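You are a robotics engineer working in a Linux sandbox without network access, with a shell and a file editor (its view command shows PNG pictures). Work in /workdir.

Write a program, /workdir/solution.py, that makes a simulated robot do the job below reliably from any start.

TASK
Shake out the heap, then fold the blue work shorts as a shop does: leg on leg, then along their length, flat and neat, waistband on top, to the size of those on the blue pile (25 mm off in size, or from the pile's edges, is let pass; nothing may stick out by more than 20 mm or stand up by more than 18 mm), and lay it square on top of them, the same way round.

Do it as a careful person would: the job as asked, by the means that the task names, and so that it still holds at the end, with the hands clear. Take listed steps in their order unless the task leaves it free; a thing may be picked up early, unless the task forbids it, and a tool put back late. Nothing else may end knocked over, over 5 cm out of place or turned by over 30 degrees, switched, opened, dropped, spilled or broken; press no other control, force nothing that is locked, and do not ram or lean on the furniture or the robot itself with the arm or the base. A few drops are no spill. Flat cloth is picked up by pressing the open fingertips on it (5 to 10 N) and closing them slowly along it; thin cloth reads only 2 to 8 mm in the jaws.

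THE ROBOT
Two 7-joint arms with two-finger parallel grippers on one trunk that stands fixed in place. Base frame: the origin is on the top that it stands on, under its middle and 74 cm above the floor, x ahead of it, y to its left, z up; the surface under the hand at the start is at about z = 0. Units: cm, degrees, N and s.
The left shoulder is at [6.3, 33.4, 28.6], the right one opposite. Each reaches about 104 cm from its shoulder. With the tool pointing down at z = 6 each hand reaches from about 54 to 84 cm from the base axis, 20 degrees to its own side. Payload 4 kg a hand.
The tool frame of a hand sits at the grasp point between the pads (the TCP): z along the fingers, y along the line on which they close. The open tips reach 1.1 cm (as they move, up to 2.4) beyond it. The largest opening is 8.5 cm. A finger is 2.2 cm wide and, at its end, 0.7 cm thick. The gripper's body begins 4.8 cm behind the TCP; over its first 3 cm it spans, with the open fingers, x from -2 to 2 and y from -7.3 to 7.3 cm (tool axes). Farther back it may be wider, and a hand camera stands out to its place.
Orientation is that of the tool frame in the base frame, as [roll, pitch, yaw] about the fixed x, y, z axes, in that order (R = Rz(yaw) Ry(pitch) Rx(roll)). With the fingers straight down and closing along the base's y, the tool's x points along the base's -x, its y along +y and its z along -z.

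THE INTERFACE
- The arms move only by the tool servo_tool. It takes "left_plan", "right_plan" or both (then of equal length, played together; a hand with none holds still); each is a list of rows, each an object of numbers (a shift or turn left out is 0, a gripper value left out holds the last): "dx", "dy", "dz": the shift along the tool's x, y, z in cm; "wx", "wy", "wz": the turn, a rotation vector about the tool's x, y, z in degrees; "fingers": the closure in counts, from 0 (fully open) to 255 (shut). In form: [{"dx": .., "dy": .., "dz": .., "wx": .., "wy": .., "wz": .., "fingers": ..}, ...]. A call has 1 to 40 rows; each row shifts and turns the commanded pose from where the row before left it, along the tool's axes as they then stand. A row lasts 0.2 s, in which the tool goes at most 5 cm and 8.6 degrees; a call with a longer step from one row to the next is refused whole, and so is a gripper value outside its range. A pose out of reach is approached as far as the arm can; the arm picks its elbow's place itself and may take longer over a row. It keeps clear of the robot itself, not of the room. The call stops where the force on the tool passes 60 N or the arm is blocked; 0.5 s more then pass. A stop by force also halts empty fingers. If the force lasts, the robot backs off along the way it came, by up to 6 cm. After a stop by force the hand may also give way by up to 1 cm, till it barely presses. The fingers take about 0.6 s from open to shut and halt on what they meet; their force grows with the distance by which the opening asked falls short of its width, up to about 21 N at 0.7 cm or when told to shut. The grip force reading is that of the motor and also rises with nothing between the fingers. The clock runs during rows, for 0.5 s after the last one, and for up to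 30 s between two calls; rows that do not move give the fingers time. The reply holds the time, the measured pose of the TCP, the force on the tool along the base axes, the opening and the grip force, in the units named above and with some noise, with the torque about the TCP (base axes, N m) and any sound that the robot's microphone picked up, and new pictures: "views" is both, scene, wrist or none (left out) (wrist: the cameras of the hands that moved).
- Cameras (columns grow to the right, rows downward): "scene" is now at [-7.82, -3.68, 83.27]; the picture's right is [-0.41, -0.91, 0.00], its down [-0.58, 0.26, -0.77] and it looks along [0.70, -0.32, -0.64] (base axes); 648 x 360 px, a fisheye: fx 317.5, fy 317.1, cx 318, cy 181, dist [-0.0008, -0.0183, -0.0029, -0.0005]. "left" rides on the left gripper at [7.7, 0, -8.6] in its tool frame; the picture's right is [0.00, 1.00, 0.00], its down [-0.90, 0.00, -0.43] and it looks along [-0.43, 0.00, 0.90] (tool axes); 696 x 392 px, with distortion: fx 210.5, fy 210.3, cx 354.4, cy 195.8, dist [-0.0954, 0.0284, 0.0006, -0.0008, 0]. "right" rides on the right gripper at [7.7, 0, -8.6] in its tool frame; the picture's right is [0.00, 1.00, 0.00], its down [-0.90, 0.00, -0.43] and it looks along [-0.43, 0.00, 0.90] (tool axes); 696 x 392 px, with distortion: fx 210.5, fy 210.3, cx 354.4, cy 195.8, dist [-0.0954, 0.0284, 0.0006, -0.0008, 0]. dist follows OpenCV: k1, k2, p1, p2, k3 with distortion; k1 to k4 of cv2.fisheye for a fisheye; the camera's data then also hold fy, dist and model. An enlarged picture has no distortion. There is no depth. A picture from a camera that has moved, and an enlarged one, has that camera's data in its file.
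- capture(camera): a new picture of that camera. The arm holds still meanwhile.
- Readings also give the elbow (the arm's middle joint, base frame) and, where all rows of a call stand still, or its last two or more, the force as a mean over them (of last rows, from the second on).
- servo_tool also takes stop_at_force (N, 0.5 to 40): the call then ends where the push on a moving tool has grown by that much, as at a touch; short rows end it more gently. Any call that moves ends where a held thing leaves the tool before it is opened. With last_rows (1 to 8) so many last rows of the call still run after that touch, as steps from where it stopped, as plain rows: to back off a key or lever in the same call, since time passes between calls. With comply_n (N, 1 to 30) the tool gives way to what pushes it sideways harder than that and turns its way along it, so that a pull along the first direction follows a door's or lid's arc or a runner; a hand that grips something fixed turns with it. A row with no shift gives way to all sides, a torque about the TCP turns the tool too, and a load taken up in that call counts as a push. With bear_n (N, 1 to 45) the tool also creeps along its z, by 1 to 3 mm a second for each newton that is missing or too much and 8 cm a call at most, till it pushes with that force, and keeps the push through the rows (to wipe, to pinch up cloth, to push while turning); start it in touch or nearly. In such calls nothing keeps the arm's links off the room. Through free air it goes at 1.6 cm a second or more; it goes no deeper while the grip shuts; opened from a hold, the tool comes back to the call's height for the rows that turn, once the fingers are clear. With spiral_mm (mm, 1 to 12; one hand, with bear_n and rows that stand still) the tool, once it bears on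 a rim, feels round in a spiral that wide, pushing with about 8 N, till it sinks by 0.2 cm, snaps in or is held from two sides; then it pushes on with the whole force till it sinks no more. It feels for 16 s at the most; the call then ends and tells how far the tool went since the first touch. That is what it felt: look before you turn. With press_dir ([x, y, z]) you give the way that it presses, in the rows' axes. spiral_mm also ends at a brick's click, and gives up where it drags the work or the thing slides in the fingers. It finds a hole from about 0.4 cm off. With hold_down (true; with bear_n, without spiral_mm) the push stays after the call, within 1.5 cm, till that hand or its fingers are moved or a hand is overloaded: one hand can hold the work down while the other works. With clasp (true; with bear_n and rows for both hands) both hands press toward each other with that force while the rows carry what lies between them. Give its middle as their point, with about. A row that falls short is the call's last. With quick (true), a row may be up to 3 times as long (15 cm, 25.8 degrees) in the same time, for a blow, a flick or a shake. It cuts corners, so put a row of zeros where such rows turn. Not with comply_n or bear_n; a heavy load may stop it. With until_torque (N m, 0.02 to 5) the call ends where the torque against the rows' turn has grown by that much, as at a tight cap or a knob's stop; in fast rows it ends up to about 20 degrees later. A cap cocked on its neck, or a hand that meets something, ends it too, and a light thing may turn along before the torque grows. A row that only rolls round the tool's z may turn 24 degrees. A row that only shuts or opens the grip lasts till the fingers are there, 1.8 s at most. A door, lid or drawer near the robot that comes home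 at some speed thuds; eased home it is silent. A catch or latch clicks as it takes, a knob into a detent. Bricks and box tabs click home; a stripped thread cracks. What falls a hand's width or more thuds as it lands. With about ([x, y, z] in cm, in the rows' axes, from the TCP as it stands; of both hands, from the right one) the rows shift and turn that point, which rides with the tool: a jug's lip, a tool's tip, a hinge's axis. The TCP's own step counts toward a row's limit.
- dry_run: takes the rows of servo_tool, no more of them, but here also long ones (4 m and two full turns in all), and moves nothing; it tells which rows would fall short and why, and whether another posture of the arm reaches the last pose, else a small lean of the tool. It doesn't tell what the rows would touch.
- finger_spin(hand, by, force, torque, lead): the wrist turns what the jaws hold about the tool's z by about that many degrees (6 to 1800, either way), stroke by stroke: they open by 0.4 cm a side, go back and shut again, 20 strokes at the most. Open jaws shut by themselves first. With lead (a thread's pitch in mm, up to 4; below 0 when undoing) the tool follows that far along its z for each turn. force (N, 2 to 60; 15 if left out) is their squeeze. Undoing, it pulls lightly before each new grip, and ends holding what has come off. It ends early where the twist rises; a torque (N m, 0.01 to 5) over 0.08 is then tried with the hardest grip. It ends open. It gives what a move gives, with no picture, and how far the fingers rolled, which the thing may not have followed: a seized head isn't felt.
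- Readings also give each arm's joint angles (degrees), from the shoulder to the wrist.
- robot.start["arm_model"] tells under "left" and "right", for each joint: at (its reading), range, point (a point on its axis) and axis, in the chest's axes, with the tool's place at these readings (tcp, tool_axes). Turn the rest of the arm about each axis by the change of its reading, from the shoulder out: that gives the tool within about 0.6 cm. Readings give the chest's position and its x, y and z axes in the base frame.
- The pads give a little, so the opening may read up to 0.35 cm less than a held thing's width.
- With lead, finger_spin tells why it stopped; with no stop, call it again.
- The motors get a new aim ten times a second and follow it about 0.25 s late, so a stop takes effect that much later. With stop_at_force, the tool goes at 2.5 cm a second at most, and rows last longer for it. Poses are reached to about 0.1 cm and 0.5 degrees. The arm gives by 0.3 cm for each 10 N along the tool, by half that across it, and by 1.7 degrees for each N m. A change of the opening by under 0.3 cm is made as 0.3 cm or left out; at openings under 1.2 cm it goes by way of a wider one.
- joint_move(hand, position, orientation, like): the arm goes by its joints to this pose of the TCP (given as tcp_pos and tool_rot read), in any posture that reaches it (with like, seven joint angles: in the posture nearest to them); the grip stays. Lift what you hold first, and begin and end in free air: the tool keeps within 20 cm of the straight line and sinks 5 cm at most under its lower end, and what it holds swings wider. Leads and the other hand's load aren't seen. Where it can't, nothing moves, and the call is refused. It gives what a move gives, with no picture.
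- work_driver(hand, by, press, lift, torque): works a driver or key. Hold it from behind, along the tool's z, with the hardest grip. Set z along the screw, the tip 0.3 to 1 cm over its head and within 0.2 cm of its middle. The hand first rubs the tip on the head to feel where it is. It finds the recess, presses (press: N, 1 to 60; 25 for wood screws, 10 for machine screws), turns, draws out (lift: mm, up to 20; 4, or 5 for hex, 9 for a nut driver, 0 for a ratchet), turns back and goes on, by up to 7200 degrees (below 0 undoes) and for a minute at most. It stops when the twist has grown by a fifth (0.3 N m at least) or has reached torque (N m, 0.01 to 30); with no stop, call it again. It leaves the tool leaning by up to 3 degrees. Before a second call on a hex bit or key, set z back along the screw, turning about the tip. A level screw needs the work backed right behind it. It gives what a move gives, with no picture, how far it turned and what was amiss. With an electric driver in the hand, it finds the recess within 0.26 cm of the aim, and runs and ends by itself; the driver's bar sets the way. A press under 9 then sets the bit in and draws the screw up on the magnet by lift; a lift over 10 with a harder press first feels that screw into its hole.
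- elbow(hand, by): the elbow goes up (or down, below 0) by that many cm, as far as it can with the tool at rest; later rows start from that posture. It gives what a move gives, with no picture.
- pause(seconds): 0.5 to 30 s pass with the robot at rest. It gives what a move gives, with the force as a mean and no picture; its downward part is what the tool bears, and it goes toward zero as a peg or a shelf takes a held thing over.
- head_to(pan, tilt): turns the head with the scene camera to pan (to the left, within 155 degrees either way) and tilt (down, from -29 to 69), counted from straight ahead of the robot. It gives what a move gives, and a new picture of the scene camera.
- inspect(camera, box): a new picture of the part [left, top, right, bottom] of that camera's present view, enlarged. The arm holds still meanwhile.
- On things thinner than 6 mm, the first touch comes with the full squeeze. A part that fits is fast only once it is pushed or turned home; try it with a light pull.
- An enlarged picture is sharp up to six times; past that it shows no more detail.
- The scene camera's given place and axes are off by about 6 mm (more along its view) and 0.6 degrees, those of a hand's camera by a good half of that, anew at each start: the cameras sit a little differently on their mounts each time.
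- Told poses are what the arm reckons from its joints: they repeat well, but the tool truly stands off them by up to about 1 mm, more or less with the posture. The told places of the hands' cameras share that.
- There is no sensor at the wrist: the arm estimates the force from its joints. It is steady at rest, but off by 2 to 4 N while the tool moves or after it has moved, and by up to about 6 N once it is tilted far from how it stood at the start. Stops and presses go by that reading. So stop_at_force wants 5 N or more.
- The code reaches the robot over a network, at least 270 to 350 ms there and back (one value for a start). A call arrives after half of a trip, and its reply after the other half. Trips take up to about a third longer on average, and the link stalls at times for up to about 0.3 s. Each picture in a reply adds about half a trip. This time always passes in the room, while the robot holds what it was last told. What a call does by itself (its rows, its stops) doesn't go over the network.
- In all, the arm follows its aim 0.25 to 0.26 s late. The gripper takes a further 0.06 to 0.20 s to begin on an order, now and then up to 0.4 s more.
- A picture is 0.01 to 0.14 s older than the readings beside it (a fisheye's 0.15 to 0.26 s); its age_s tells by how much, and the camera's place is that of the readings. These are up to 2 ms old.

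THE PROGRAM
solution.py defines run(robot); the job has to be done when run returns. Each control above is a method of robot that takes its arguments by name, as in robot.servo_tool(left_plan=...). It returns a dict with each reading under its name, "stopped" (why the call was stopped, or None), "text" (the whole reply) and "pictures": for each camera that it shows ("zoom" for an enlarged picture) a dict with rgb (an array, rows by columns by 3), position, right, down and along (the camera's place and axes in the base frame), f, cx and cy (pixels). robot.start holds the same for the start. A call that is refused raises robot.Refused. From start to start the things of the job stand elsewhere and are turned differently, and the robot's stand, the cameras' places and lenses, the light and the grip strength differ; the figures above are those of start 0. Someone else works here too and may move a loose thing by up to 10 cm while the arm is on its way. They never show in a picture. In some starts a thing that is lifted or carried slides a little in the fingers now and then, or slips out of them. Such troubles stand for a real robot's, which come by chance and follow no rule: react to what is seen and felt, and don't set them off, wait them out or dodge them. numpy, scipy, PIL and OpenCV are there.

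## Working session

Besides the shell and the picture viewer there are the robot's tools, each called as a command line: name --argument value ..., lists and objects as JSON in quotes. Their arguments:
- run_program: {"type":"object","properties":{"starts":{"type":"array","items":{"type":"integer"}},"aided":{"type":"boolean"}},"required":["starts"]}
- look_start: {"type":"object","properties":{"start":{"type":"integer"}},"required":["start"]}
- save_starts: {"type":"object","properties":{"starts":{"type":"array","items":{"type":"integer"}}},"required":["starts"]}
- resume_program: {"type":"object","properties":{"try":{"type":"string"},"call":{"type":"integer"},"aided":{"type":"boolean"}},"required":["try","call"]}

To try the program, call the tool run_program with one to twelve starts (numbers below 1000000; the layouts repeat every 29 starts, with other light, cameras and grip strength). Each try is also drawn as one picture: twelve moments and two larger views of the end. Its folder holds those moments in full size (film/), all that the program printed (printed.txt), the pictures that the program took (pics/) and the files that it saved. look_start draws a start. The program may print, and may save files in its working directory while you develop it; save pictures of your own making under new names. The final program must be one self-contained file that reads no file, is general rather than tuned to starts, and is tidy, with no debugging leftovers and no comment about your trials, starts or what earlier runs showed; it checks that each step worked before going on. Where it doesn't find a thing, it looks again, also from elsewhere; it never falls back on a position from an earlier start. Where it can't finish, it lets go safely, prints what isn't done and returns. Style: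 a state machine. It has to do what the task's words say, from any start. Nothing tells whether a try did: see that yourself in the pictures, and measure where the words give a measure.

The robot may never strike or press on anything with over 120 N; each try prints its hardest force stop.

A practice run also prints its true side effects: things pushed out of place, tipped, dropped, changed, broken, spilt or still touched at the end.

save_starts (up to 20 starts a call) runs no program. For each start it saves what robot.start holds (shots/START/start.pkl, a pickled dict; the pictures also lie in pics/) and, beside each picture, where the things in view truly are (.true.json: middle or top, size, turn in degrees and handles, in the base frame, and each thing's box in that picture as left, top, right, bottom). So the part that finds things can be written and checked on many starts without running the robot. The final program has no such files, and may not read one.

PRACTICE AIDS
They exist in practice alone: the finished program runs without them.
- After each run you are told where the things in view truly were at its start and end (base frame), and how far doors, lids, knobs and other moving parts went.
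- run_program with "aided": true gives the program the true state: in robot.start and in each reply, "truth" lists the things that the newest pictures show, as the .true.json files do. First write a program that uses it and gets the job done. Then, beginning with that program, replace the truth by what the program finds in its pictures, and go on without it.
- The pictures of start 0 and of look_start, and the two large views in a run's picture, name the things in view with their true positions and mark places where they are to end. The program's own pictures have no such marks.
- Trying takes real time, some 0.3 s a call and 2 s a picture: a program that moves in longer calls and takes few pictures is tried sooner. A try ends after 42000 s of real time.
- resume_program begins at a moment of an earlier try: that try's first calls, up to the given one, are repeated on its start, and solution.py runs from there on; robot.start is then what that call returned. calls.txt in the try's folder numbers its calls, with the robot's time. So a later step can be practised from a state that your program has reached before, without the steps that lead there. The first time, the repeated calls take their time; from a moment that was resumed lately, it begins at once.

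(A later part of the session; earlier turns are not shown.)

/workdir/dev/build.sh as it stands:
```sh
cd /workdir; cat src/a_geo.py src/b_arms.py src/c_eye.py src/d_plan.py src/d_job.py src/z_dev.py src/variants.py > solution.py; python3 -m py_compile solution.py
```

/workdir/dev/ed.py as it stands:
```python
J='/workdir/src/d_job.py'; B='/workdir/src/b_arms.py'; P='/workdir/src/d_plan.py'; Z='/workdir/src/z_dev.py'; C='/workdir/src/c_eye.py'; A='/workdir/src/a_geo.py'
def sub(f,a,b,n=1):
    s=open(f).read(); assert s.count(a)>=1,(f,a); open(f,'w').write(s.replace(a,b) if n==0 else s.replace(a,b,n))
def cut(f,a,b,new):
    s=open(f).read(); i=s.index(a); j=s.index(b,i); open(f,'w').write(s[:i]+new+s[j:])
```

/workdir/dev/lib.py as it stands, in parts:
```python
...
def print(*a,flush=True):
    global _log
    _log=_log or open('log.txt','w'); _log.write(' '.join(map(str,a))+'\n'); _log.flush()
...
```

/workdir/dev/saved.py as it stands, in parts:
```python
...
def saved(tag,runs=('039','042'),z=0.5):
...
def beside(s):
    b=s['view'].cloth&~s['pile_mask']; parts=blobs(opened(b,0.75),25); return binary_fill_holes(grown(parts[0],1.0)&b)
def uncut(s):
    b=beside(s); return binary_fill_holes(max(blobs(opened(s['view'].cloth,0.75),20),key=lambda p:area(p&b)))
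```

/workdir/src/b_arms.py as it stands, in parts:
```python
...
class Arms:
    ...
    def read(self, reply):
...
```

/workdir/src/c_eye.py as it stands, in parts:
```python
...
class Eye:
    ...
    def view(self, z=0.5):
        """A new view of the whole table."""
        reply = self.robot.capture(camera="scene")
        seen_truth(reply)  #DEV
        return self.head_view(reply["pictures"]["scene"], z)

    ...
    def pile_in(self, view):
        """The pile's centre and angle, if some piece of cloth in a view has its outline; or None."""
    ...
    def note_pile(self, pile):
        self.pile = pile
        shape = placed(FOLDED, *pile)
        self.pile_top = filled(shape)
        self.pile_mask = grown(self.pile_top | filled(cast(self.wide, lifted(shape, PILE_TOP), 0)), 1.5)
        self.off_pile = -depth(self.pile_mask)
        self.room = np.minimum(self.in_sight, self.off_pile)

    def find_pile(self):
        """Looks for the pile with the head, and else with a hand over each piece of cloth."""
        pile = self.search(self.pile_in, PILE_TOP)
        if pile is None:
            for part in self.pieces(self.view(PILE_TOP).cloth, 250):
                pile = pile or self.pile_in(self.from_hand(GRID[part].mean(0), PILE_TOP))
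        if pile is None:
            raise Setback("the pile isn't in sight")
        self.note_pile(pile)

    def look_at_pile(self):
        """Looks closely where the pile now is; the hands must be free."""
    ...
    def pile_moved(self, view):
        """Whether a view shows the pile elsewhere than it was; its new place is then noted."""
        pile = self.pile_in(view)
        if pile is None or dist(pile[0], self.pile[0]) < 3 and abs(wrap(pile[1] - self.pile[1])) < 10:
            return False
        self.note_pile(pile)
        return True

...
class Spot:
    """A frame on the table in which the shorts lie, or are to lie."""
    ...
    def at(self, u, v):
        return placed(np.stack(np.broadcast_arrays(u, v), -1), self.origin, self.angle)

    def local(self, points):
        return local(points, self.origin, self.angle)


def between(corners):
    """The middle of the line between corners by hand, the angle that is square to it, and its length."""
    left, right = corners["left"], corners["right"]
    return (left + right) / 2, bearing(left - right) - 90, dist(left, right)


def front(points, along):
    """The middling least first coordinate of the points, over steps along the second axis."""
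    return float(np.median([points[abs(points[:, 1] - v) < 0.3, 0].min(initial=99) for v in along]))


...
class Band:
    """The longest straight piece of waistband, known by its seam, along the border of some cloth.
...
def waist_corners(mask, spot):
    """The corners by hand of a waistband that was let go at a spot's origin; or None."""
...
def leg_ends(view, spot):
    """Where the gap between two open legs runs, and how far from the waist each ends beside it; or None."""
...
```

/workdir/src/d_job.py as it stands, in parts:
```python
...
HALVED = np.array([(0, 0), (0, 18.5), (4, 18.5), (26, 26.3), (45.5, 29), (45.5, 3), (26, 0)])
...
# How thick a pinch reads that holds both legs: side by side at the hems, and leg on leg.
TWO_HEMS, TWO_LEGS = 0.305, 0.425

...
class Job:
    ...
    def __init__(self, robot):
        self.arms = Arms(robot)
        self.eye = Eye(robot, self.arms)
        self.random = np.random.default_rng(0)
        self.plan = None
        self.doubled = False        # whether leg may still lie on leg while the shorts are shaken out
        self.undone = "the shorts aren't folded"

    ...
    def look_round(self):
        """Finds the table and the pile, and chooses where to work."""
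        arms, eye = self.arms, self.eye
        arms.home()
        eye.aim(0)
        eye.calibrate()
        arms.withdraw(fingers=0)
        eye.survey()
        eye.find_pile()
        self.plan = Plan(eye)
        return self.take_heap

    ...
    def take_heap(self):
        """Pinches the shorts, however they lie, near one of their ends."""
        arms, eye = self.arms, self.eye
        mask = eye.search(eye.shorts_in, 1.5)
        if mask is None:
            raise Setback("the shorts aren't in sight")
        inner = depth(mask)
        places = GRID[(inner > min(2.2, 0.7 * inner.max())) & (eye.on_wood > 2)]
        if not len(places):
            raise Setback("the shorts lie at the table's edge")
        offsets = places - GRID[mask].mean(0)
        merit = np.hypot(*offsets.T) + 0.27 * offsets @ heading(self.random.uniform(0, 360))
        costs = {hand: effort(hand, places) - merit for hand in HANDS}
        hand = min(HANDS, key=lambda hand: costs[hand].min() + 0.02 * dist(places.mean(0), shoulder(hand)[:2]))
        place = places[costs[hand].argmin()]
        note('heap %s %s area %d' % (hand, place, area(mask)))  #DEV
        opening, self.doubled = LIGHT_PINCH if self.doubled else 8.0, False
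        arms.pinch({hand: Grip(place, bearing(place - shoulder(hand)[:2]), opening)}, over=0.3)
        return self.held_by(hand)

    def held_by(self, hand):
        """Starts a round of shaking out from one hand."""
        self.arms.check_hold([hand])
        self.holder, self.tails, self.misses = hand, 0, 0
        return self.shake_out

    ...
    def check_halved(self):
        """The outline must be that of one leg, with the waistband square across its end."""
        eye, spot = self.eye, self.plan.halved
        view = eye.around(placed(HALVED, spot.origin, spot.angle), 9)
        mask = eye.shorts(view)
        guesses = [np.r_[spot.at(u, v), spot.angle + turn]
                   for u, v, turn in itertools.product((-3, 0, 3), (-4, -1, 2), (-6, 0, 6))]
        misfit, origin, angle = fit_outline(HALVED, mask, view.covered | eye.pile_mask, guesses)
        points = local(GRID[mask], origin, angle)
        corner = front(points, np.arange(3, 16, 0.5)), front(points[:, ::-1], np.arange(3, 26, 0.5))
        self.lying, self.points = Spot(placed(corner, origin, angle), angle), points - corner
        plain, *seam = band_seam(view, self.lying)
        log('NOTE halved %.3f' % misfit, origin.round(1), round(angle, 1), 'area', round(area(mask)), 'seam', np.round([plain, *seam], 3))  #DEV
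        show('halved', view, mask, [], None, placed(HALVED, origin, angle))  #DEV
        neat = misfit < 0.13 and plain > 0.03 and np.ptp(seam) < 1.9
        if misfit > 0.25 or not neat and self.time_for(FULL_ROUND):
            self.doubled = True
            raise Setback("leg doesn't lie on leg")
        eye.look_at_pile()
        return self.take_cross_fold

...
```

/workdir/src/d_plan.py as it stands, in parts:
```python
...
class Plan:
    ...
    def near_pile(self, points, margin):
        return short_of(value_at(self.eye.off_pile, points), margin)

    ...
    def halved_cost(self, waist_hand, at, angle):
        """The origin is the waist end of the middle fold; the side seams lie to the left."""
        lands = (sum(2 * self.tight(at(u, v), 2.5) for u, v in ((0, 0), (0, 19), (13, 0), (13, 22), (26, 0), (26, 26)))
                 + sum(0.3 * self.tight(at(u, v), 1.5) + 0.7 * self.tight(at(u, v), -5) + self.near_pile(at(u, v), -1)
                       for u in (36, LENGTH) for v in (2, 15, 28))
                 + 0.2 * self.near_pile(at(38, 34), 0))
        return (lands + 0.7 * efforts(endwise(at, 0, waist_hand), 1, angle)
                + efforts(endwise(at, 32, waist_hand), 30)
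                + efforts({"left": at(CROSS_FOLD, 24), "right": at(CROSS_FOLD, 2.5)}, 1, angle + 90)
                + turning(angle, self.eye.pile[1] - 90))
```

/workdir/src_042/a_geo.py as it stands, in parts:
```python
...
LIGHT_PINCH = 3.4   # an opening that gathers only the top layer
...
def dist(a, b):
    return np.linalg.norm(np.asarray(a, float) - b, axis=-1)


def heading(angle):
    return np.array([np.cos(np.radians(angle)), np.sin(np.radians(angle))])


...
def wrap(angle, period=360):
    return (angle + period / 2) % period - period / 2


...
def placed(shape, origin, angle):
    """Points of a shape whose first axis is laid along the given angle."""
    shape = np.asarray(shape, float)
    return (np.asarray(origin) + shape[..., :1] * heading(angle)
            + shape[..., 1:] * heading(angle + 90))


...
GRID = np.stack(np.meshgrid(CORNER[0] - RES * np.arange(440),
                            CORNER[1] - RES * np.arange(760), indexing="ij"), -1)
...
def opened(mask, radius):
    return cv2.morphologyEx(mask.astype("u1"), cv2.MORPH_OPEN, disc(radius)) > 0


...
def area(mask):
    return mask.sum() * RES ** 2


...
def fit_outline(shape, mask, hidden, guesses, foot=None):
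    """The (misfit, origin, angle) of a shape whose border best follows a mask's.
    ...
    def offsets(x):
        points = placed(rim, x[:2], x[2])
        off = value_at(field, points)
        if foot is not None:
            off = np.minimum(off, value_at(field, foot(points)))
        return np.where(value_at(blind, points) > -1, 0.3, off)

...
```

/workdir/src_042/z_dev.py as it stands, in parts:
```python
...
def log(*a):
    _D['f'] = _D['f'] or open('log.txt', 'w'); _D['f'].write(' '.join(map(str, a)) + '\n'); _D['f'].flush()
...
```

View /workdir/dev/m.png

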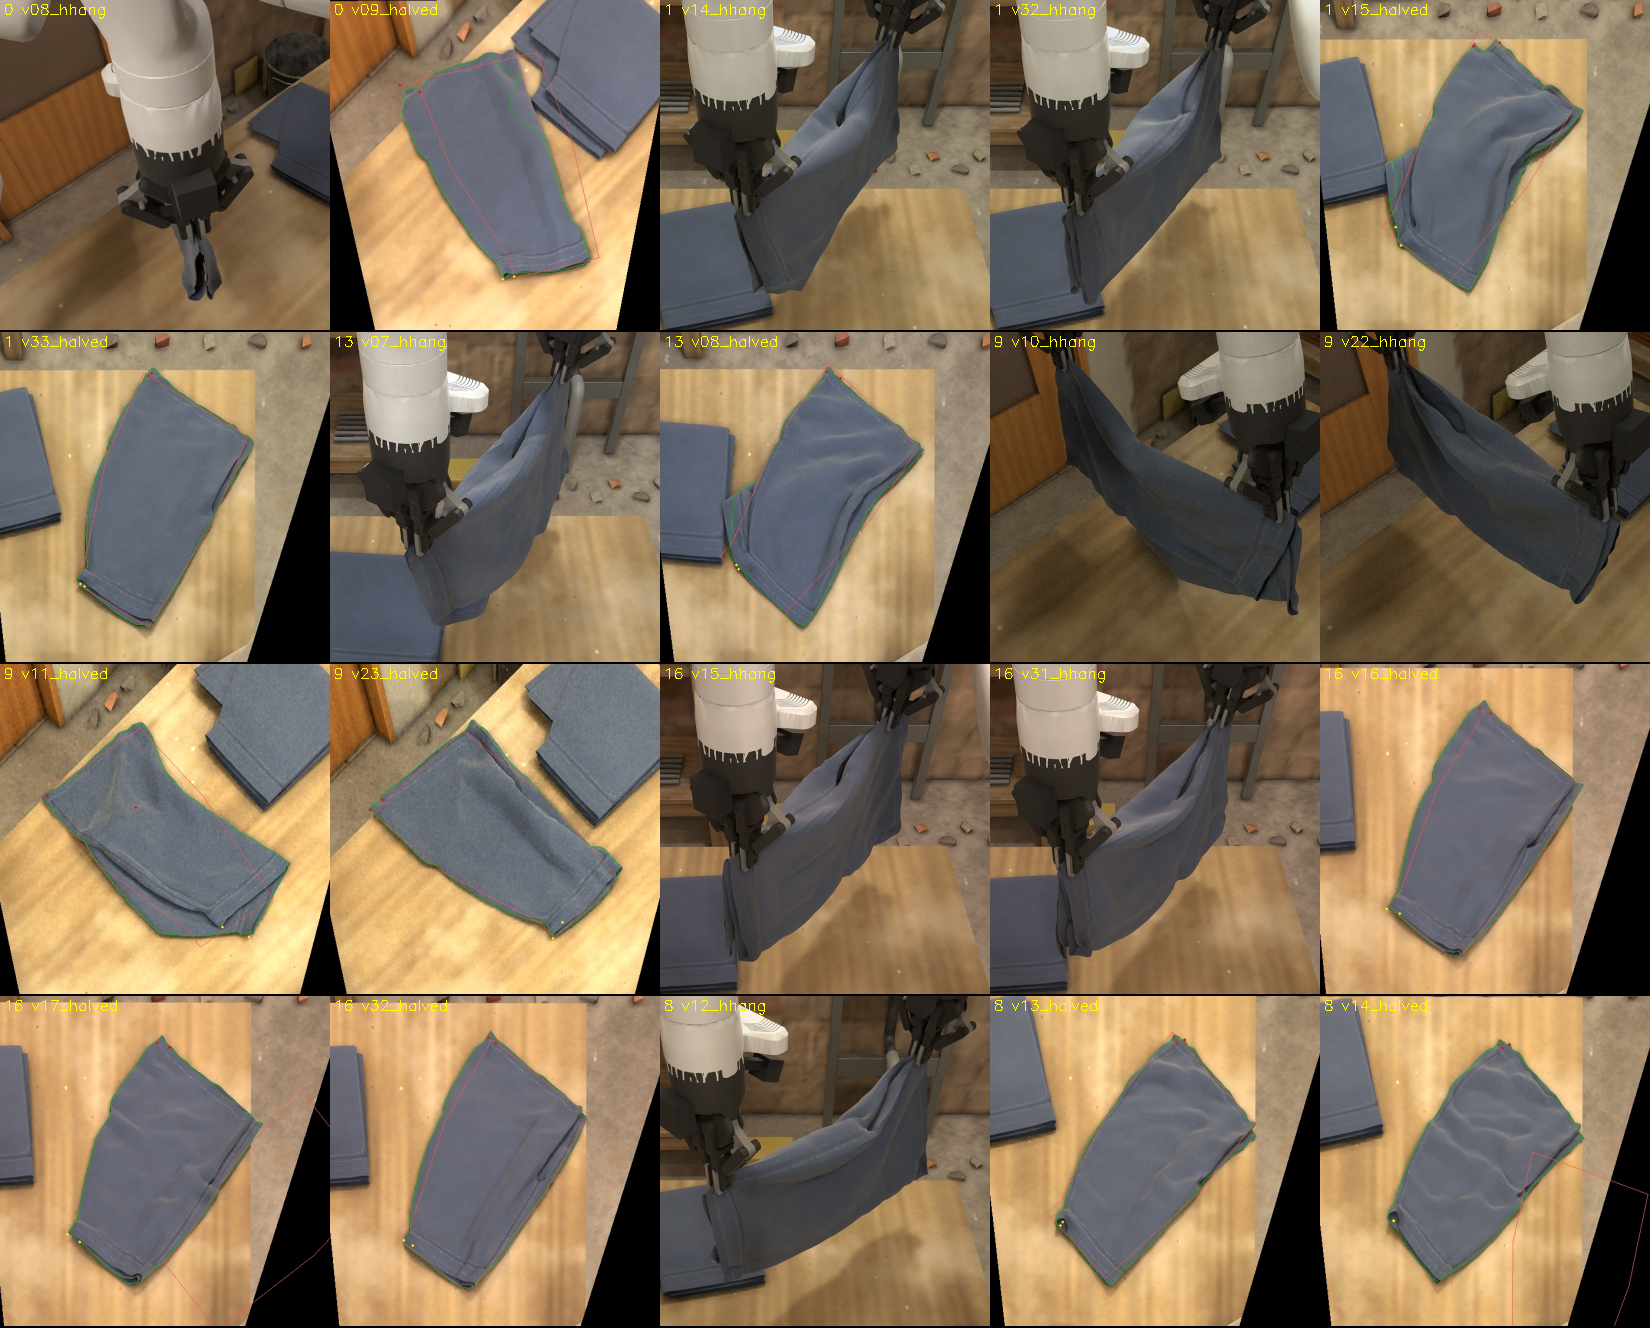

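```bash
cd /workdir; cat > /tmp/t3.py <<'E'
import re,glob,json,numpy as np
for d in sorted(glob.glob('/workdir/runs/039_*')+glob.glob('/workdir/runs/042_*')):
    L=open(d+'/log.txt').read().split('\n')
    def parse(l):
        r=re.findall(r'\| ([lr]) (\[[^]]*\]) F(\S+) w([\d.]+)',l); return [np.array(json.loads(x[1]))[:3] for x in r],[np.array(json.loads(x[2])) for x in r],[float(x[3]) for x in r]
    for i,l in enumerate(L):
        if l.startswith('hhang'):
            back=L[max(0,i-14):i]
            lif=[x for x in back if x.startswith('lifted')][-1]; car=[x for x in back if x.startswith('carried')][-1]
            ends=[x for x in L[:i] if x.startswith('NOTE ends')][-1]; gap=[x for x in L[:i] if x.startswith('NOTE gap')][-1]
            nx=[x for x in L[i:] if x.startswith('NOTE halved')]
            s=d[14:].ljust(12)
            for x in (lif,car,l):
                p,F,w=parse(x); a=(p[0]-p[1])/np.linalg.norm(p[0]-p[1]); s+=' | span %.1f T %.1f w %s'%(np.linalg.norm(p[0]-p[1]),(F[1]-F[0])@a/2,w)
            print(s,ends[9:],gap[5:],nx[0][12:17] if nx else '')
E
python3 /tmp/t3.py; grep -h "^span" runs/042*/log.txt | awk '{printf "%s ",$2}'
```

```text
49.0 54.0 53.9 53.8 53.8 53.9 54.1 53.9 54.0 53.6 53.3 45.9 38.1 40.7 41.3 53.9 53.9 46.0 53.9 53.9 46.0 50.3 42.0 54.1 53.9 45.9 54.0 54.0 53.9 54.0 46.0 38.2 42.7 54.0 53.8 53.9 39.7 53.8 54.0 53.8 54.1 54.0 54.0 54.0 54.1 53.7 54.0 53.9 53.9 54.0 53.9 46.0 41.2 53.8 54.0 52.9 54.0 46.0 54.0 54.0 53.9 53.9 54.0 54.0 54.1 53.9 46.1 38.0 38.2 53.9 41.3 53.9 54.0 47.1 50.9 53.9 46.0 53.9 49.6 46.0 37.9 37.2 40.0 54.0 46.1 47.5 41.5 41.2 42.1 42.2 35.0 37.2 37.0 53.8 52.0 52.2 53.9 53.9 54.0 Traceback (most recent call last):
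  File "/tmp/t3.py", line 9, in <module>
    lif=[x for x in back if x.startswith('lifted')][-1]; car=[x for x in back if x.startswith('carried')][-1]
        ~~~~~~~~~~~~~~~~~~~~~~~~~~~~~~~~~~~~~~~~~~~^^^^
IndexError: list index out of range
```

```bash
cd /workdir; sed -i "s/lif=\[x for x in back if x.startswith('lifted')\]/lif=[x for x in back if x.startswith(('lifted','pinch'))]/; s/car=\[x for x in back if x.startswith('carried')\]\[-1\]/car=([l]+[x for x in back if x.startswith('carried')])[-1]/; s/gap=\[x for x in L\[:i\] if x.startswith('NOTE gap')\]\[-1\]/gap=(['']+[x for x in L[:i] if x.startswith('NOTE gap')])[-1]/" /tmp/t3.py; python3 /tmp/t3.py
```

```text
039_start0   | span 39.9 T 0.2 w [0.59, 0.41] | span 40.2 T 0.9 w [0.24, 0.36] | span 40.2 T 0.9 w [0.24, 0.36]  -0.8 [45.0, 45.25] gap 2.8 at 42.0 -1.2 0.236
039_start10  | span 39.9 T -0.7 w [1.05, 1.01] | span 41.0 T 0.7 w [1.01, 0.66] | span 41.0 T 0.7 w [1.01, 0.66]  0.9 [45.75, 44.5] gap 0.8 at 41.9 1.2 0.081
039_start13  | span 38.8 T 0.6 w [0.3, 0.63] | span 39.2 T 0.2 w [0.3, 0.55] | span 39.2 T 0.2 w [0.3, 0.55]  0.9 [43.5, 45.0] gap 0.8 at 40.9 1.0 0.144
039_start16  | span 39.1 T 0.2 w [0.79, 0.23] | span 40.3 T 1.6 w [0.73, 0.23] | span 40.3 T 1.6 w [0.73, 0.23]  1.9 [46.0, 44.0] gap 2.2 at 41.4 2.4 0.173
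039_start18  | span 38.3 T 0.4 w [1.04, 0.24] | span 38.8 T 1.1 w [0.84, 0.24] | span 38.8 T 1.1 w [0.84, 0.24]  0.1 [44.75, 43.0] gap 2.2 at 40.4 0.6 0.184
039_start18  | span 38.0 T 1.5 w [0.76, 0.28] | span 38.5 T 1.7 w [0.72, 0.28] | span 38.5 T 1.7 w [0.72, 0.28]  1.9 [45.0, 42.75] gap 1.8 at 40.1 2.4 0.173
039_start19  | span 41.0 T 0.7 w [0.4, 0.87] | span 42.2 T 1.2 w [0.37, 0.84] | span 42.2 T 1.2 w [0.37, 0.84]  0.4 [45.75, 46.5] gap 1.8 at 43.0 0.5 0.110
039_start2   | span 39.9 T 1.9 w [0.76, 0.41] | span 40.8 T 0.6 w [0.43, 0.41] | span 40.8 T 0.6 w [0.43, 0.41]  0.2 [45.0, 45.0] gap 2.5 at 41.9 0.6 0.104
039_start21  | span 39.9 T 1.3 w [0.59, 0.37] | span 41.0 T 1.1 w [0.53, 0.37] | span 41.0 T 1.1 w [0.53, 0.37]  0.5 [45.25, 45.0] gap 2.2 at 42.0 1.1 0.103
039_start3   | span 39.5 T -1.0 w [0.78, 0.59] | span 39.9 T -0.6 w [0.63, 0.48] | span 39.9 T -0.6 w [0.63, 0.48]  0.6 [44.5, 44.75] gap 1.8 at 41.5 0.6 0.058
039_start5   | span 40.7 T 0.0 w [0.56, 0.4] | span 42.0 T 0.2 w [0.36, 0.4] | span 42.0 T 0.2 w [0.36, 0.4]  0.9 [45.75, 46.25] gap 1.8 at 42.9 1.4 0.107
039_start7   | span 40.2 T -0.7 w [0.9, 0.39] | span 40.6 T 1.1 w [0.9, 0.39] | span 40.6 T 1.1 w [0.9, 0.39]  0.6 [46.75, 44.75] gap 2.0 at 42.1 0.8 0.084
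042_start0   | span 41.3 T 0.7 w [0.48, 1.04] | span 41.9 T -0.2 w [0.48, 0.56] | span 41.8 T -0.5 w [0.48, 0.56]  -0.2 [45.75, 46.25] gap 3.0 at 42.9 -0.6 0.299
042_start1   | span 39.2 T -0.5 w [0.31, 1.16] | span 40.1 T 0.2 w [0.31, 1.09] | span 40.1 T -0.4 w [0.31, 1.09]  -0.8 [45.5, 43.75] gap 1.2 at 41.1 -0.6 0.139
042_start1   | span 38.7 T -0.4 w [0.65, 0.48] | span 39.5 T 0.4 w [0.65, 0.48] | span 39.4 T -0.1 w [0.65, 0.48]  0.5 [45.25, 45.25] gap 2.0 at 42.1 0.9 0.068
042_start10  | span 37.9 T 2.6 w [0.94, 0.38] | span 38.4 T 1.6 w [0.94, 0.38] | span 38.4 T 2.1 w [0.94, 0.38]  1.0 [42.75, 43.0] gap 1.5 at 39.8 1.6 0.038
042_start11  | span 38.5 T 1.2 w [0.6, 0.39] | span 39.0 T 0.7 w [0.39, 0.39] | span 39.0 T 1.1 w [0.39, 0.39]  0.2 [43.0, 44.5] gap 1.5 at 40.4 1.1 0.053
042_start13  | span 40.2 T 0.5 w [0.7, 0.44] | span 40.8 T 0.4 w [0.7, 0.44] | span 40.9 T 1.2 w [0.7, 0.44]  0.8 [45.5, 45.0] gap 1.0 at 42.1 0.8 0.120
042_start16  | span 36.5 T 0.7 w [0.53, 0.43] | span 37.0 T 0.7 w [0.53, 0.43] | span 37.2 T 1.5 w [0.53, 0.43]  1.5 [44.5, 44.0] gap 1.2 at 41.1 1.4 0.103
042_start16  | span 38.5 T -0.5 w [0.82, 0.49] | span 39.1 T 0.5 w [0.82, 0.49] | span 39.2 T 0.8 w [0.82, 0.49]  -0.4 [44.0, 43.0] gap 3.0 at 40.4 -0.1 0.085
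042_start18  | span 39.7 T 1.8 w [0.68, 0.4] | span 40.3 T 1.0 w [0.68, 0.4] | span 40.2 T 1.1 w [0.68, 0.4]  1.0 [44.75, 44.5] gap 2.2 at 41.5 1.8 0.096
042_start19  | span 39.1 T 0.3 w [0.37, 0.53] | span 39.7 T -0.3 w [0.37, 0.53] | span 39.8 T 1.1 w [0.37, 0.53]  1.6 [44.75, 43.75] gap 2.0 at 41.1 2.1 0.102
042_start4   | span 38.8 T 0.0 w [0.53, 0.35] | span 39.5 T -0.1 w [0.53, 0.35] | span 39.3 T 1.2 w [0.53, 0.35]  1.6 [44.75, 43.25] gap 3.8 at 40.6 2.2 0.094
042_start8   | span 39.2 T 0.3 w [0.55, 0.41] | span 39.9 T 0.3 w [0.55, 0.41] | span 39.8 T 0.7 w [0.55, 0.41]  0.0 [43.75, 45.0] gap 1.0 at 41.1 0.0 0.062
042_start9   | span 39.9 T 0.4 w [0.36, 0.48] | span 40.8 T 1.1 w [0.36, 0.48] | span 40.7 T 0.7 w [0.36, 0.48]  -1.1 [46.0, 44.5] gap 1.5 at 41.9 -1.0 0.183
042_start9   | span 39.0 T -0.2 w [0.48, 0.84] | span 39.7 T 0.7 w [0.48, 0.8] | span 39.8 T 0.4 w [0.48, 0.8]  -1.2 [45.0, 43.5] gap 1.0 at 40.9 -1.6 0.087
```

```bash
cd /workdir; cat > /tmp/e8.py <<'E'
exec(open('/workdir/dev/ed.py').read())
cut(C,'''        """Whether a view shows the pile elsewhere than it was''','''        self.note_pile(pile)
        return True''','''        """Whether a view shows bare table where the pile was, and the pile elsewhere; that place is then noted."""
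        bare = opened(self.pile_top & ~view.cloth & ~view.hidden, 1.2)
        pile = self.pile_in(view) if area(bare) > 50 else None
        if pile is None or abs(wrap(pile[1] - self.pile[1])) > 45 or dist(pile[0], self.pile[0]) < 2:
            return False
''')
sub(J,'''        eye.find_pile()
''','''        eye.find_pile()
        eye.look_at_pile()
''')
sub(J,'TWO_HEMS, TWO_LEGS = 0.305, 0.425','TWO_HEMS, TWO_LEGS = 0.33, 0.425')
sub(P,'''                 + 0.2 * self.near_pile(at(38, 34), 0))''','''                 + sum(0.4 * self.near_pile(at(u, v), 0) for u, v in ((4, 27), (13, 30), (22, 32), (38, 34))))''')
sub(J,'''        self.doubled = False        # whether leg may still lie on leg while the shorts are shaken out
''','''        self.light_tries = 0        # pinches that are to take the top leg alone, off shorts that lie leg on leg
''')
sub(J,'self.doubled = True','self.light_tries = 2',0)
sub(J,'''        merit = np.hypot(*offsets.T) + 0.27 * offsets @ heading(self.random.uniform(0, 360))
''','''        merit = np.hypot(*offsets.T) + 0.27 * offsets @ heading(self.random.uniform(0, 360))
        if self.light_tries:
            merit = 2 * offsets @ heading(self.plan.halved.angle + self.random.uniform(25, 50))
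''')
sub(J,'''        opening, self.doubled = LIGHT_PINCH if self.doubled else 8.0, False
''','''        opening = LIGHT_PINCH if self.light_tries else 8.0
        self.light_tries = max(self.light_tries - 1, 0)
''')
sub(J,'''        self.holder, self.tails, self.misses = hand, 0, 0
''','''        self.holder, self.tails, self.misses, self.light_tries = hand, 0, 0, 0
''')
E
python3 /tmp/e8.py; sh dev/build.sh; cat dev/plan.py; python3 dev/plan.py $(seq 0 28) 2>&1 | sed 's/, /,/g'
```

```text
import sys,pickle,time; sys.path.insert(0,'/workdir/dev'); import lay
exec(open('/workdir/solution.py').read())
def log(*a): print(st,*a)
class E: pass
def mkeye(st):
    e=E(); T=lay.TB.get(st,np.array([(-20,-40),(lay.PL[st][0]+19,-40),(lay.PL[st][0]+19,40),(-20,40.)])); e.wide={'position':np.array([-8,0,83.])}
    limbs=[]
    for h in HANDS:
        s=SIDE[h]; top=shoulder(h); el=np.array([18,42*s,68.]); w=np.array([40,56*s,59.]); t=np.array([40,56*s,28.])
        limbs+=[(top*[1,1,0],top,6),(top,el,7),(el,w,6),(w,t,5.5)]
    hid=shadow(e.wide,limbs,0)|((GRID[...,0]<12)&(abs(GRID[...,1])<40)); tb=filled(T); e.on_wood=depth(tb); e.in_sight=depth(tb&~hid)
    e.pile=lay.PL[st][:2],lay.PL[st][2]; sh=placed(FOLDED,*e.pile); e.pile_mask=grown(filled(sh)|filled(cast(e.wide,lifted(sh,3.2),0)),1.5); e.off_pile=-depth(e.pile_mask); e.room=np.minimum(e.in_sight,e.off_pile); lay.TB[st]=T
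    return e
if __name__=='__main__':
  ims=[]
  for st in map(int,sys.argv[1:]):
    e=mkeye(st); t=time.time(); p=Plan(e); im=cv2.resize(lay.base(st),None,fx=1.5,fy=1.5)
    def P(pts,s,col,closed=True): cv2.polylines(im,[(lay.px(placed(pts,s.origin,s.angle))*1.5).astype('i4')],closed,col,1,cv2.LINE_AA)
    for h in HANDS: P([(8,3),(0,0),(8,-3),(0,0),(50,0)],p.tail[h],(90,90,90),False)
    P([(0,26),(-32,19),(-32,-19),(0,-26)],p.pair,(0,0,255),False); P([(-44,26),(-44,-26)],p.pair,(120,120,255),False)
    P([(0,19),(26,27),(45,29),(45,4),(26,0),(45,-4),(45,-29),(26,-27),(0,-19)],p.open,(255,0,200)); P(HALVED,p.halved,(0,110,0))
    ims.append(im)
  print(time.time()-t)
  while len(ims)%4: ims.append(ims[0]*0)
  cv2.imwrite('/workdir/dev/m.png',np.vstack([np.hstack(ims[i:i+4]) for i in range(0,len(ims),4)]))
0 plan right ([29.0,-21.0],70.0,1.7) ([29.0,6.0],-70.0,1.0) ([71.0,-21.0],15.0,0.1) ([28.0,-18.0],45.0,3.3) ([26.0,-16.0],20.0,5.4)
1 plan left ([29.0,-26.0],40.0,2.6) ([41.0,-4.0],-50.0,2.3) ([66.0,-8.0],15.0,2.1) ([24.0,-4.0],-5.0,4.3) ([18.0,-15.0],-35.0,1.8)
2 plan left ([29.0,-12.0],80.0,1.5) ([36.0,-2.0],-40.0,1.7) ([71.0,-9.0],10.0,0.1) ([28.0,-2.0],-5.0,2.9) ([18.0,-14.0],-30.0,0.7)
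3 plan left ([29.0,-12.0],70.0,1.2) ([32.0,2.0],-50.0,1.5) ([76.0,-16.0],0.0,0.0) ([26.0,8.0],-35.0,2.2) ([22.0,-14.0],-35.0,0.4)
4 plan left ([29.0,-27.0],40.0,2.8) ([40.0,-6.0],-40.0,2.0) ([66.0,-8.0],15.0,2.0) ([26.0,-4.0],-5.0,4.3) ([18.0,-15.0],-35.0,1.6)
5 plan left ([29.0,-10.0],70.0,1.4) ([35.0,0.0],-50.0,1.6) ([76.0,-16.0],0.0,0.0) ([26.0,8.0],-25.0,2.6) ([20.0,-14.0],-25.0,0.2)
6 plan left ([28.0,-20.0],80.0,2.3) ([40.0,-4.0],-40.0,1.8) ([66.0,-8.0],15.0,1.3) ([26.0,-4.0],-5.0,3.5) ([20.0,-15.0],-35.0,1.0)
7 plan left ([29.0,-21.0],80.0,2.0) ([40.0,-4.0],-40.0,1.8) ([68.0,-8.0],15.0,0.9) ([29.0,-3.0],-5.0,3.3) ([22.0,-15.0],-35.0,0.8)
8 plan left ([29.0,-12.0],70.0,1.2) ([38.0,-3.0],-40.0,1.7) ([71.0,-10.0],10.0,0.0) ([29.0,8.0],-50.0,2.3) ([22.0,-10.0],-40.0,0.6)
9 plan right ([30.0,-6.0],90.0,1.6) ([32.0,2.0],-70.0,1.0) ([72.0,-14.0],15.0,0.0) ([24.0,-14.0],25.0,2.0) ([28.0,-21.0],15.0,2.9)
10 plan left ([29.0,-15.0],80.0,1.5) ([32.0,2.0],-50.0,1.5) ([72.0,-14.0],5.0,0.0) ([26.0,3.0],-10.0,2.5) ([20.0,-14.0],-25.0,0.3)
11 plan left ([29.0,-12.0],70.0,1.2) ([36.0,-2.0],-40.0,1.7) ([71.0,8.0],-10.0,0.1) ([23.0,9.0],-25.0,2.2) ([20.0,-14.0],-25.0,0.4)
12 plan left ([28.0,-28.0],80.0,3.2) ([28.0,15.0],-80.0,2.1) ([66.0,-16.0],10.0,2.0) ([32.0,10.0],-75.0,7.3) ([14.0,-12.0],-60.0,14.5)
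13 plan left ([29.0,-26.0],40.0,2.6) ([38.0,-3.0],-50.0,2.1) ([66.0,-9.0],15.0,5.3) ([20.0,-4.0],0.0,5.3) ([18.0,-15.0],-35.0,2.3)
14 plan left ([29.0,-18.0],80.0,2.0) ([36.0,-2.0],-40.0,1.7) ([70.0,-8.0],15.0,0.4) ([26.0,-2.0],-5.0,3.0) ([23.0,-15.0],-30.0,0.5)
15 plan left ([29.0,-12.0],80.0,1.5) ([36.0,-2.0],-40.0,1.7) ([71.0,-9.0],10.0,0.0) ([28.0,3.0],-15.0,2.7) ([20.0,-14.0],-25.0,0.2)
16 plan left ([29.0,-15.0],80.0,1.5) ([35.0,0.0],-50.0,1.6) ([70.0,-10.0],10.0,0.1) ([24.0,4.0],-15.0,2.7) ([20.0,-14.0],-35.0,0.5)
17 plan left ([29.0,-12.0],70.0,1.2) ([36.0,-2.0],-40.0,1.7) ([71.0,-10.0],10.0,0.1) ([26.0,8.0],-25.0,3.0) ([20.0,-14.0],-30.0,0.4)
18 plan left ([29.0,-18.0],80.0,1.9) ([38.0,-3.0],-50.0,2.0) ([68.0,-8.0],15.0,1.0) ([26.0,-3.0],-5.0,3.5) ([20.0,-15.0],-35.0,1.2)
19 plan right ([29.0,-8.0],70.0,1.0) ([29.0,26.0],-80.0,3.0) ([77.0,28.0],10.0,5.8) ([28.0,3.0],45.0,9.3) ([42.0,-9.0],45.0,0.1)
20 plan left ([28.0,-20.0],80.0,4.9) ([29.0,24.0],-80.0,2.2) ([64.0,-26.0],5.0,3.5) ([32.0,4.0],-75.0,13.5) ([14.0,21.0],-65.0,24.4)
21 plan left ([29.0,-12.0],70.0,1.2) ([36.0,-2.0],-40.0,1.7) ([72.0,-14.0],5.0,0.0) ([26.0,8.0],-25.0,2.8) ([20.0,-14.0],-30.0,0.3)
22 plan right ([29.0,-21.0],70.0,1.9) ([32.0,2.0],-70.0,1.0) ([71.0,-24.0],10.0,0.0) ([28.0,-18.0],45.0,3.0) ([29.0,-20.0],25.0,3.9)
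23 plan left ([29.0,-15.0],80.0,1.8) ([38.0,-3.0],-50.0,2.1) ([70.0,-10.0],10.0,0.3) ([26.0,-3.0],-5.0,3.5) ([20.0,-15.0],-35.0,1.3)
24 plan left ([29.0,-26.0],80.0,2.3) ([38.0,-3.0],-40.0,1.8) ([70.0,-8.0],15.0,0.7) ([26.0,-2.0],-5.0,3.4) ([22.0,-14.0],-35.0,0.8)
25 plan right ([29.0,-8.0],70.0,1.0) ([29.0,21.0],-80.0,2.6) ([74.0,16.0],-20.0,6.3) ([28.0,-3.0],45.0,4.5) ([44.0,-12.0],45.0,0.1)
26 plan left ([28.0,-16.0],80.0,2.4) ([38.0,-3.0],-50.0,2.0) ([66.0,-8.0],15.0,1.1) ([24.0,-2.0],-5.0,3.5) ([17.0,-14.0],-35.0,1.1)
27 plan left ([29.0,-18.0],80.0,1.7) ([36.0,-2.0],-40.0,1.8) ([72.0,-14.0],5.0,0.0) ([26.0,4.0],-15.0,2.7) ([20.0,-14.0],-30.0,0.3)
28 plan left ([29.0,-12.0],70.0,1.2) ([38.0,-3.0],-40.0,1.7) ([71.0,-8.0],10.0,0.0) ([24.0,9.0],-30.0,2.8) ([23.0,-15.0],-30.0,0.5)
3.9302420616149902
```

```bash
cd /workdir; python3 dev/plan.py 0 9 12 20 22 13 19 25 >/dev/null
```

```text
(no output)
```

View /workdir/dev/m.png

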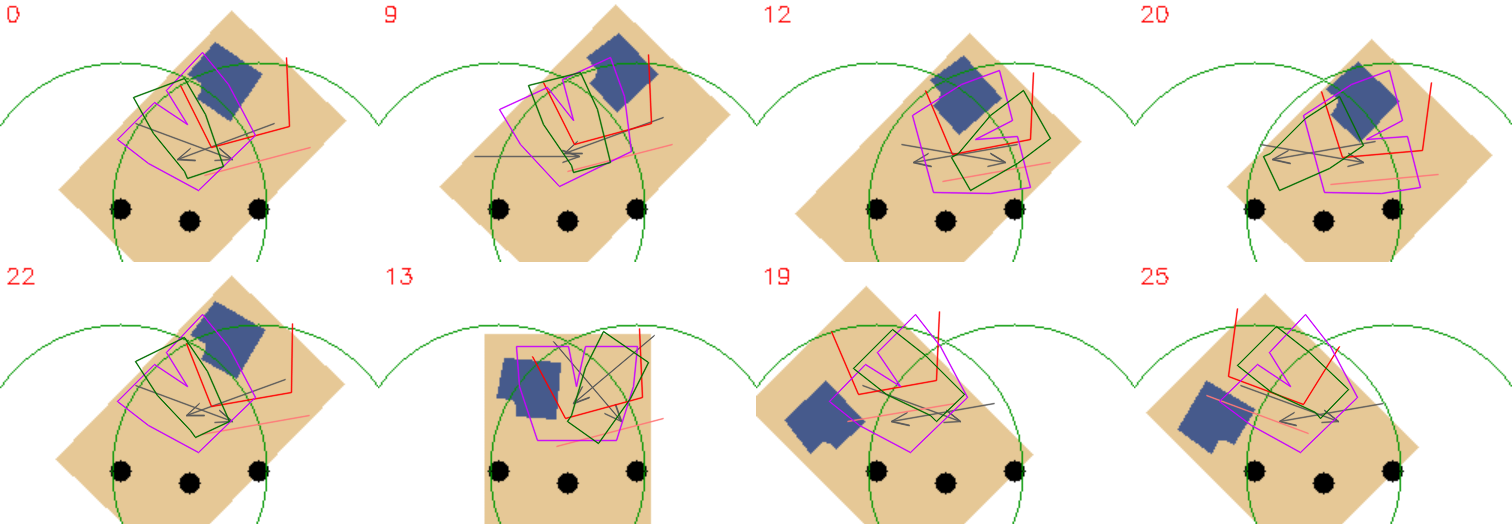

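```bash
cd /workdir; for s in 0 12 19 25 20; do timeout 500 python3 dev/mock.py $s 2>&1 | cut -c1-170 | tail -22 > /tmp/mock$s.txt & done; wait; tail -n 30 /tmp/mock{0,12,19,25,20}.txt
```

```text
==> /tmp/mock0.txt <==
The shorts lie folded on the pile.
0 plan right ([29.0, -21.0], 70.0, 1.7) ([30.0, 4.0], -70.0, 1.0) ([71.0, -21.0], 15.0, 0.1) ([28.0, -18.0], 45.0, 3.3) ([26.0, -16.0], 20.0, 5.4)
apex ['left', 'right'] ['left', 'right']
NOTE ends -0.1 [44.5, 44.5] w 36.9
NOTE gap 6.5 at 41.4 -0.1
NOTE gap 3.0 at 41.4 -0.1
NOTE halved 0.017 [ 26.  -16.5] 20.0 area 1069 seam [0.285 4.54  4.06 ]
NOTE done [-15.5 -12.4] [13.  14.1] seam [0.277 4.7   4.22 ]


==> /tmp/mock12.txt <==
The shorts lie folded on the pile.
12 plan left ([28.0, -14.0], 80.0, 2.8) ([28.0, 15.0], -80.0, 2.1) ([66.0, -15.0], 10.0, 1.6) ([32.0, 10.0], -75.0, 6.9) ([16.0, -12.0], -60.0, 13.3)
  MOCK strain 1.8 gap 24.2 roll 79 ['move', 'carry', 'lay_pair'] [19. -0. 56.] [ 26. -44.  56.]
apex ['left', 'right'] ['left', 'right']
  MOCK strain 0.0 gap 1.3 roll 141 ['move', 'lay', 'lay_open'] [48. 14.  4.] [16.  5.  4.]
  MOCK strain 0.0 gap 10.0 roll 142 ['release', 'lay_open', 'run'] [48. 15.  4.] [16.  7.  4.]
  MOCK strain 0.0 gap 8.9 roll 142 ['move', 'withdraw', 'lay_open'] [40. 56. 28.] [ 40. -56.  28.]
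NOTE ends -0.1 [44.5, 44.5] w 37.0
NOTE gap 6.5 at 41.4 -0.1
NOTE gap 2.8 at 41.4 0.0
NOTE halved 0.018 [ 15.5 -12. ] -60.0 area 1070 seam [0.285 4.38  4.38 ]
  MOCK strain 0.2 gap 0.1 roll 80 ['move', 'reach', 'pinch'] [ 49. -23.   3.] [ 31. -31.   3.]
  MOCK strain 0.0 gap 0.4 roll 80 ['work_fingers', 'pinch', 'grasp'] [ 49. -23.   3.] [ 31. -31.   3.]
  MOCK strain 0.2 gap 0.4 roll 80 ['move', 'grasp', 'take_cross_fold'] [ 49. -23.   6.] [ 31. -31.   6.]
  MOCK strain 0.5 gap 0.1 roll 80 ['move', 'carry', 'lay_on_pile'] [55. 18. 39.] [39.  6. 39.]
NOTE done [-15.7 -12.3] [12.8 14.2] seam [0.27 4.7  4.22]


==> /tmp/mock19.txt <==
The shorts lie folded on the pile.
19 plan right ([29.0, -8.0], 70.0, 1.0) ([29.0, 26.0], -80.0, 2.9) ([76.0, 26.0], 5.0, 4.9) ([28.0, 2.0], 45.0, 8.1) ([42.0, -10.0], 45.0, 0.1)
apex ['right', 'left'] ['right', 'left']
NOTE ends 0.4 [44.5, 44.25] w 37.0
NOTE gap 6.5 at 41.3 0.4
NOTE gap 3.0 at 41.3 0.4
NOTE halved 0.020 [ 42.5 -10.5] 45.0 area 1066 seam [0.281 4.54  4.06 ]
  MOCK strain 0.0 gap 3.5 roll 143 ['move', 'reach', 'pinch'] [45. 25.  3.] [57.  9.  3.]
  MOCK strain 0.0 gap 3.5 roll 143 ['work_fingers', 'pinch', 'grasp'] [45. 25.  3.] [57.  9.  3.]
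  MOCK strain 0.0 gap 3.5 roll 143 ['move', 'grasp', 'take_cross_fold'] [45. 25.  6.] [57.  9.  6.]
  MOCK strain 0.0 gap -3.1 roll 143 ['move', 'carry', 'lay_on_pile'] [ 4. 52. 39.] [16. 35. 39.]
  MOCK strain 0.0 gap -4.2 roll 49 ['shake', 'lay_on_pile', 'run'] [ 4. 52. 39.] [16. 35. 39.]
  MOCK strain 0.0 gap -4.7 roll 72 ['move', 'lay', 'lay_on_pile'] [31. 73.  7.] [43. 56.  7.]
NOTE done [-15.4 -12.6] [13.2 13.9] seam [0.26 4.7  4.22]


==> /tmp/mock25.txt <==
The shorts lie folded on the pile.
25 plan right ([29.0, -8.0], 70.0, 1.0) ([32.0, 14.0], -90.0, 2.4) ([74.0, 16.0], -20.0, 4.9) ([28.0, -3.0], 45.0, 3.9) ([44.0, -12.0], 45.0, 0.2)
apex ['right', 'left'] ['right', 'left']
NOTE ends -0.4 [44.25, 44.5] w 37.7
NOTE gap 6.2 at 41.3 -0.5
NOTE gap 3.0 at 41.3 -0.5
NOTE halved 0.019 [ 44. -12.] 45.0 area 1067 seam [0.283 4.38  4.22 ]
  MOCK strain 3.9 gap -3.7 roll 108 ['move', 'carry', 'lay_on_pile'] [ 7. 36. 37.] [23. 26. 39.]
  MOCK strain 1.7 gap 4.9 roll 108 ['shake', 'lay_on_pile', 'run'] [ 7. 36. 37.] [23. 26. 39.]
  MOCK strain 12.4 gap 2.7 roll 110 ['move', 'lay', 'lay_on_pile'] [28. 66.  7.] [43. 53.  7.]
NOTE done [-15.4 -12.7] [13.2 14. ] seam [0.273 4.38  4.54 ]


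==> /tmp/mock20.txt <==
The shorts lie folded on the pile.
20 plan left ([28.0, -21.0], 80.0, 4.3) ([32.0, 15.0], -90.0, 2.1) ([64.0, -24.0], 5.0, 3.1) ([32.0, 3.0], -75.0, 12.7) ([14.0, 22.0], -65.0, 21.4)
  MOCK strain 3.8 gap 16.2 roll 78 ['move', 'carry', 'lay_pair'] [18. -5. 56.] [ 21. -49.  56.]
apex ['left', 'right'] ['left', 'right']
  MOCK strain 1.2 gap 9.8 roll 106 ['move', 'carry', 'lay_pair'] [18. -5. 56.] [ 21. -49.  56.]
  MOCK strain 0.0 gap 1.6 roll 133 ['move', 'lay', 'lay_open'] [48.  6.  4.] [16. -2.  4.]
NOTE ends 0.0 [44.5, 44.5] w 37.0
NOTE gap 6.8 at 41.4 0.1
NOTE gap 2.8 at 41.4 0.0
NOTE halved 0.015 [14.  22.5] -65.1 area 963 seam [0.283 4.54  4.06 ]
NOTE done [-15.5 -12.3] [13.  14.2] seam [0.27 4.7  4.22]
```

```bash
cd /workdir; cat > /tmp/t4.py <<'E'
exec(open('/workdir/dev/saved.py').read())
import time
for s in saved('halved'):
    view,spot=s['view'],s['halved']; mask=beside(s); t=time.time()
    guesses = [np.r_[spot.at(u, v), spot.angle + turn] for u, v, turn in itertools.product((-3, 0, 3), (-4, -1, 2), (-6, 0, 6))]
    misfit, origin, angle = fit_outline(HALVED, mask, view.covered | s['pile_mask'], guesses)
    print(s['name'],'%.3f'%misfit,spot.local(origin).round(1),'%.1f'%(angle-spot.angle),'cpu %.1f'%(time.time()-t))
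for s in saved('open'):
    view,spot=s['view'],s['open']; mask=uncut(s)
    band = Band(view, mask, s['pile_mask'], spot.angle)
    c = band.corners if band.whole else waist_corners(mask, spot)
    if band.whole: continue
    if c is None: print(s['name'],None); continue
    middle, angle, width = between(c)
    edge = front(local(GRID[mask], middle, angle), np.arange(-3, 3.1, 0.5))
    ly = Spot(placed((edge, 0), middle, angle), angle)
    W=spot.local(s['C'][2:,:2]); W=W[np.argsort(-W[:,1])]
    print(s['name'],'band %.0f'%band.length,spot.local(list(c.values())).round(1).tolist(),W.round(1).tolist(),'w %.1f'%width,leg_ends(view,ly))
E
python3 /tmp/t4.py
```

```text
039_start0@199 0.213 [-3.1  4.1] -6.9 cpu 0.1
039_start10@194 0.081 [ 0.6 -2.2] -0.6 cpu 0.1
039_start13@279 0.145 [0.7 6. ] -11.1 cpu 0.1
039_start16@190 0.170 [-3.2  8.7] -13.2 cpu 0.2
039_start18@199 0.183 [-0.8  5.8] -9.9 cpu 0.1
039_start18@344 0.170 [-0.7  5.1] -7.9 cpu 0.1
039_start19@325 0.110 [1.1 3. ] -7.3 cpu 0.1
039_start2@264 0.103 [-0.3 -0.8] -3.2 cpu 0.1
039_start21@233 0.100 [-0.1 -2.1] -2.9 cpu 0.1
039_start3@215 0.058 [ 0.8 -2.1] 0.6 cpu 0.1
039_start5@188 0.107 [ 1.8 -0.7] 0.9 cpu 0.1
039_start7@213 0.084 [ 0.9 -1.1] 0.9 cpu 0.1
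042_start0@217 0.075 [ 1.  -1.4] -3.9 cpu 0.1
042_start1@347 0.140 [0.3 5.5] -9.8 cpu 0.1
042_start1@732 0.068 [ 1.1 -2. ] -1.3 cpu 0.1
042_start10@426 0.038 [ 0.2 -0. ] -4.7 cpu 0.1
042_start11@380 0.053 [-0.   1.3] -5.5 cpu 0.1
042_start11@399 0.056 [0.  1.1] -4.7 cpu 0.1
042_start11@422 0.063 [-0.   1.6] -5.4 cpu 0.1
042_start13@191 0.117 [-0.2  6. ] -10.9 cpu 0.1
042_start16@343 0.098 [-0.4 -1.7] -1.1 cpu 0.1
042_start16@361 0.120 [ 0.1 -1.3] -1.3 cpu 0.1
042_start16@677 0.079 [-0.1 -1.8] -0.4 cpu 0.1
042_start18@209 0.095 [ 0.6 -1.4] -0.1 cpu 0.1
042_start18@237 0.100 [ 1.4 -0.4] 0.2 cpu 0.1
042_start18@255 0.104 [ 1.7 -0.4] -0.1 cpu 0.1
042_start19@468 0.101 [ 1.1 -2.7] 1.7 cpu 0.1
042_start4@435 0.096 [-0.6  1.1] -3.5 cpu 0.1
042_start4@454 0.114 [-0.4  1.2] -3.5 cpu 0.1
042_start4@473 0.121 [0.8 0.9] -0.0 cpu 0.1
042_start8@306 0.062 [-0.1 -0.2] -2.7 cpu 0.1
042_start8@332 0.071 [ 0.6 -1.4] -0.4 cpu 0.1
042_start9@255 0.184 [-3.2  6.4] -10.8 cpu 0.1
042_start9@494 0.086 [-0.3 -1.2] -2.4 cpu 0.1
042_start0@408 band 24 [[1.4, 20.0], [-1.1, -18.4]] [[-2.0, 18.4], [-1.5, -18.9]] w 38.5 (np.float64(2.25), [44.25, 42.25])
042_start0@520 band 27 [[-1.8, 17.7], [-1.1, -18.5]] [[-2.7, 18.3], [-1.6, -19.0]] w 36.3 (np.float64(0.625), [44.0, 43.25])
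042_start0@608 band 13 [[-2.7, 18.1], [0.3, -20.0]] [[-3.6, 18.0], [-3.1, -17.6]] w 38.2 None
042_start10@142 band 31 [[-0.9, 17.4], [-1.0, -17.8]] [[-1.1, 17.3], [-1.0, -19.0]] w 35.2 (np.float64(-0.375), [44.5, 45.25])
042_start16@504 band 34 [[-1.7, 17.7], [-1.6, -18.2]] [[-1.8, 17.6], [-1.8, -18.2]] w 35.9 (np.float64(1.5), [42.25, 41.25])
042_start19@279 band 23 [[-1.4, 17.0], [-0.4, -19.4]] [[-1.7, 17.8], [-0.5, -15.8]] w 36.4 (np.float64(-2.75), [40.0, 41.0])
042_start4@250 band 27 [[0.9, 18.9], [-0.9, -18.2]] [[-0.9, 18.0], [-1.0, -18.8]] w 37.2 (np.float64(3.25), [44.0, 43.25])
042_start6@539 band 27 [[1.2, 18.8], [-2.6, -16.9]] [[-2.2, 18.0], [-3.5, -17.8]] w 35.9 None
```

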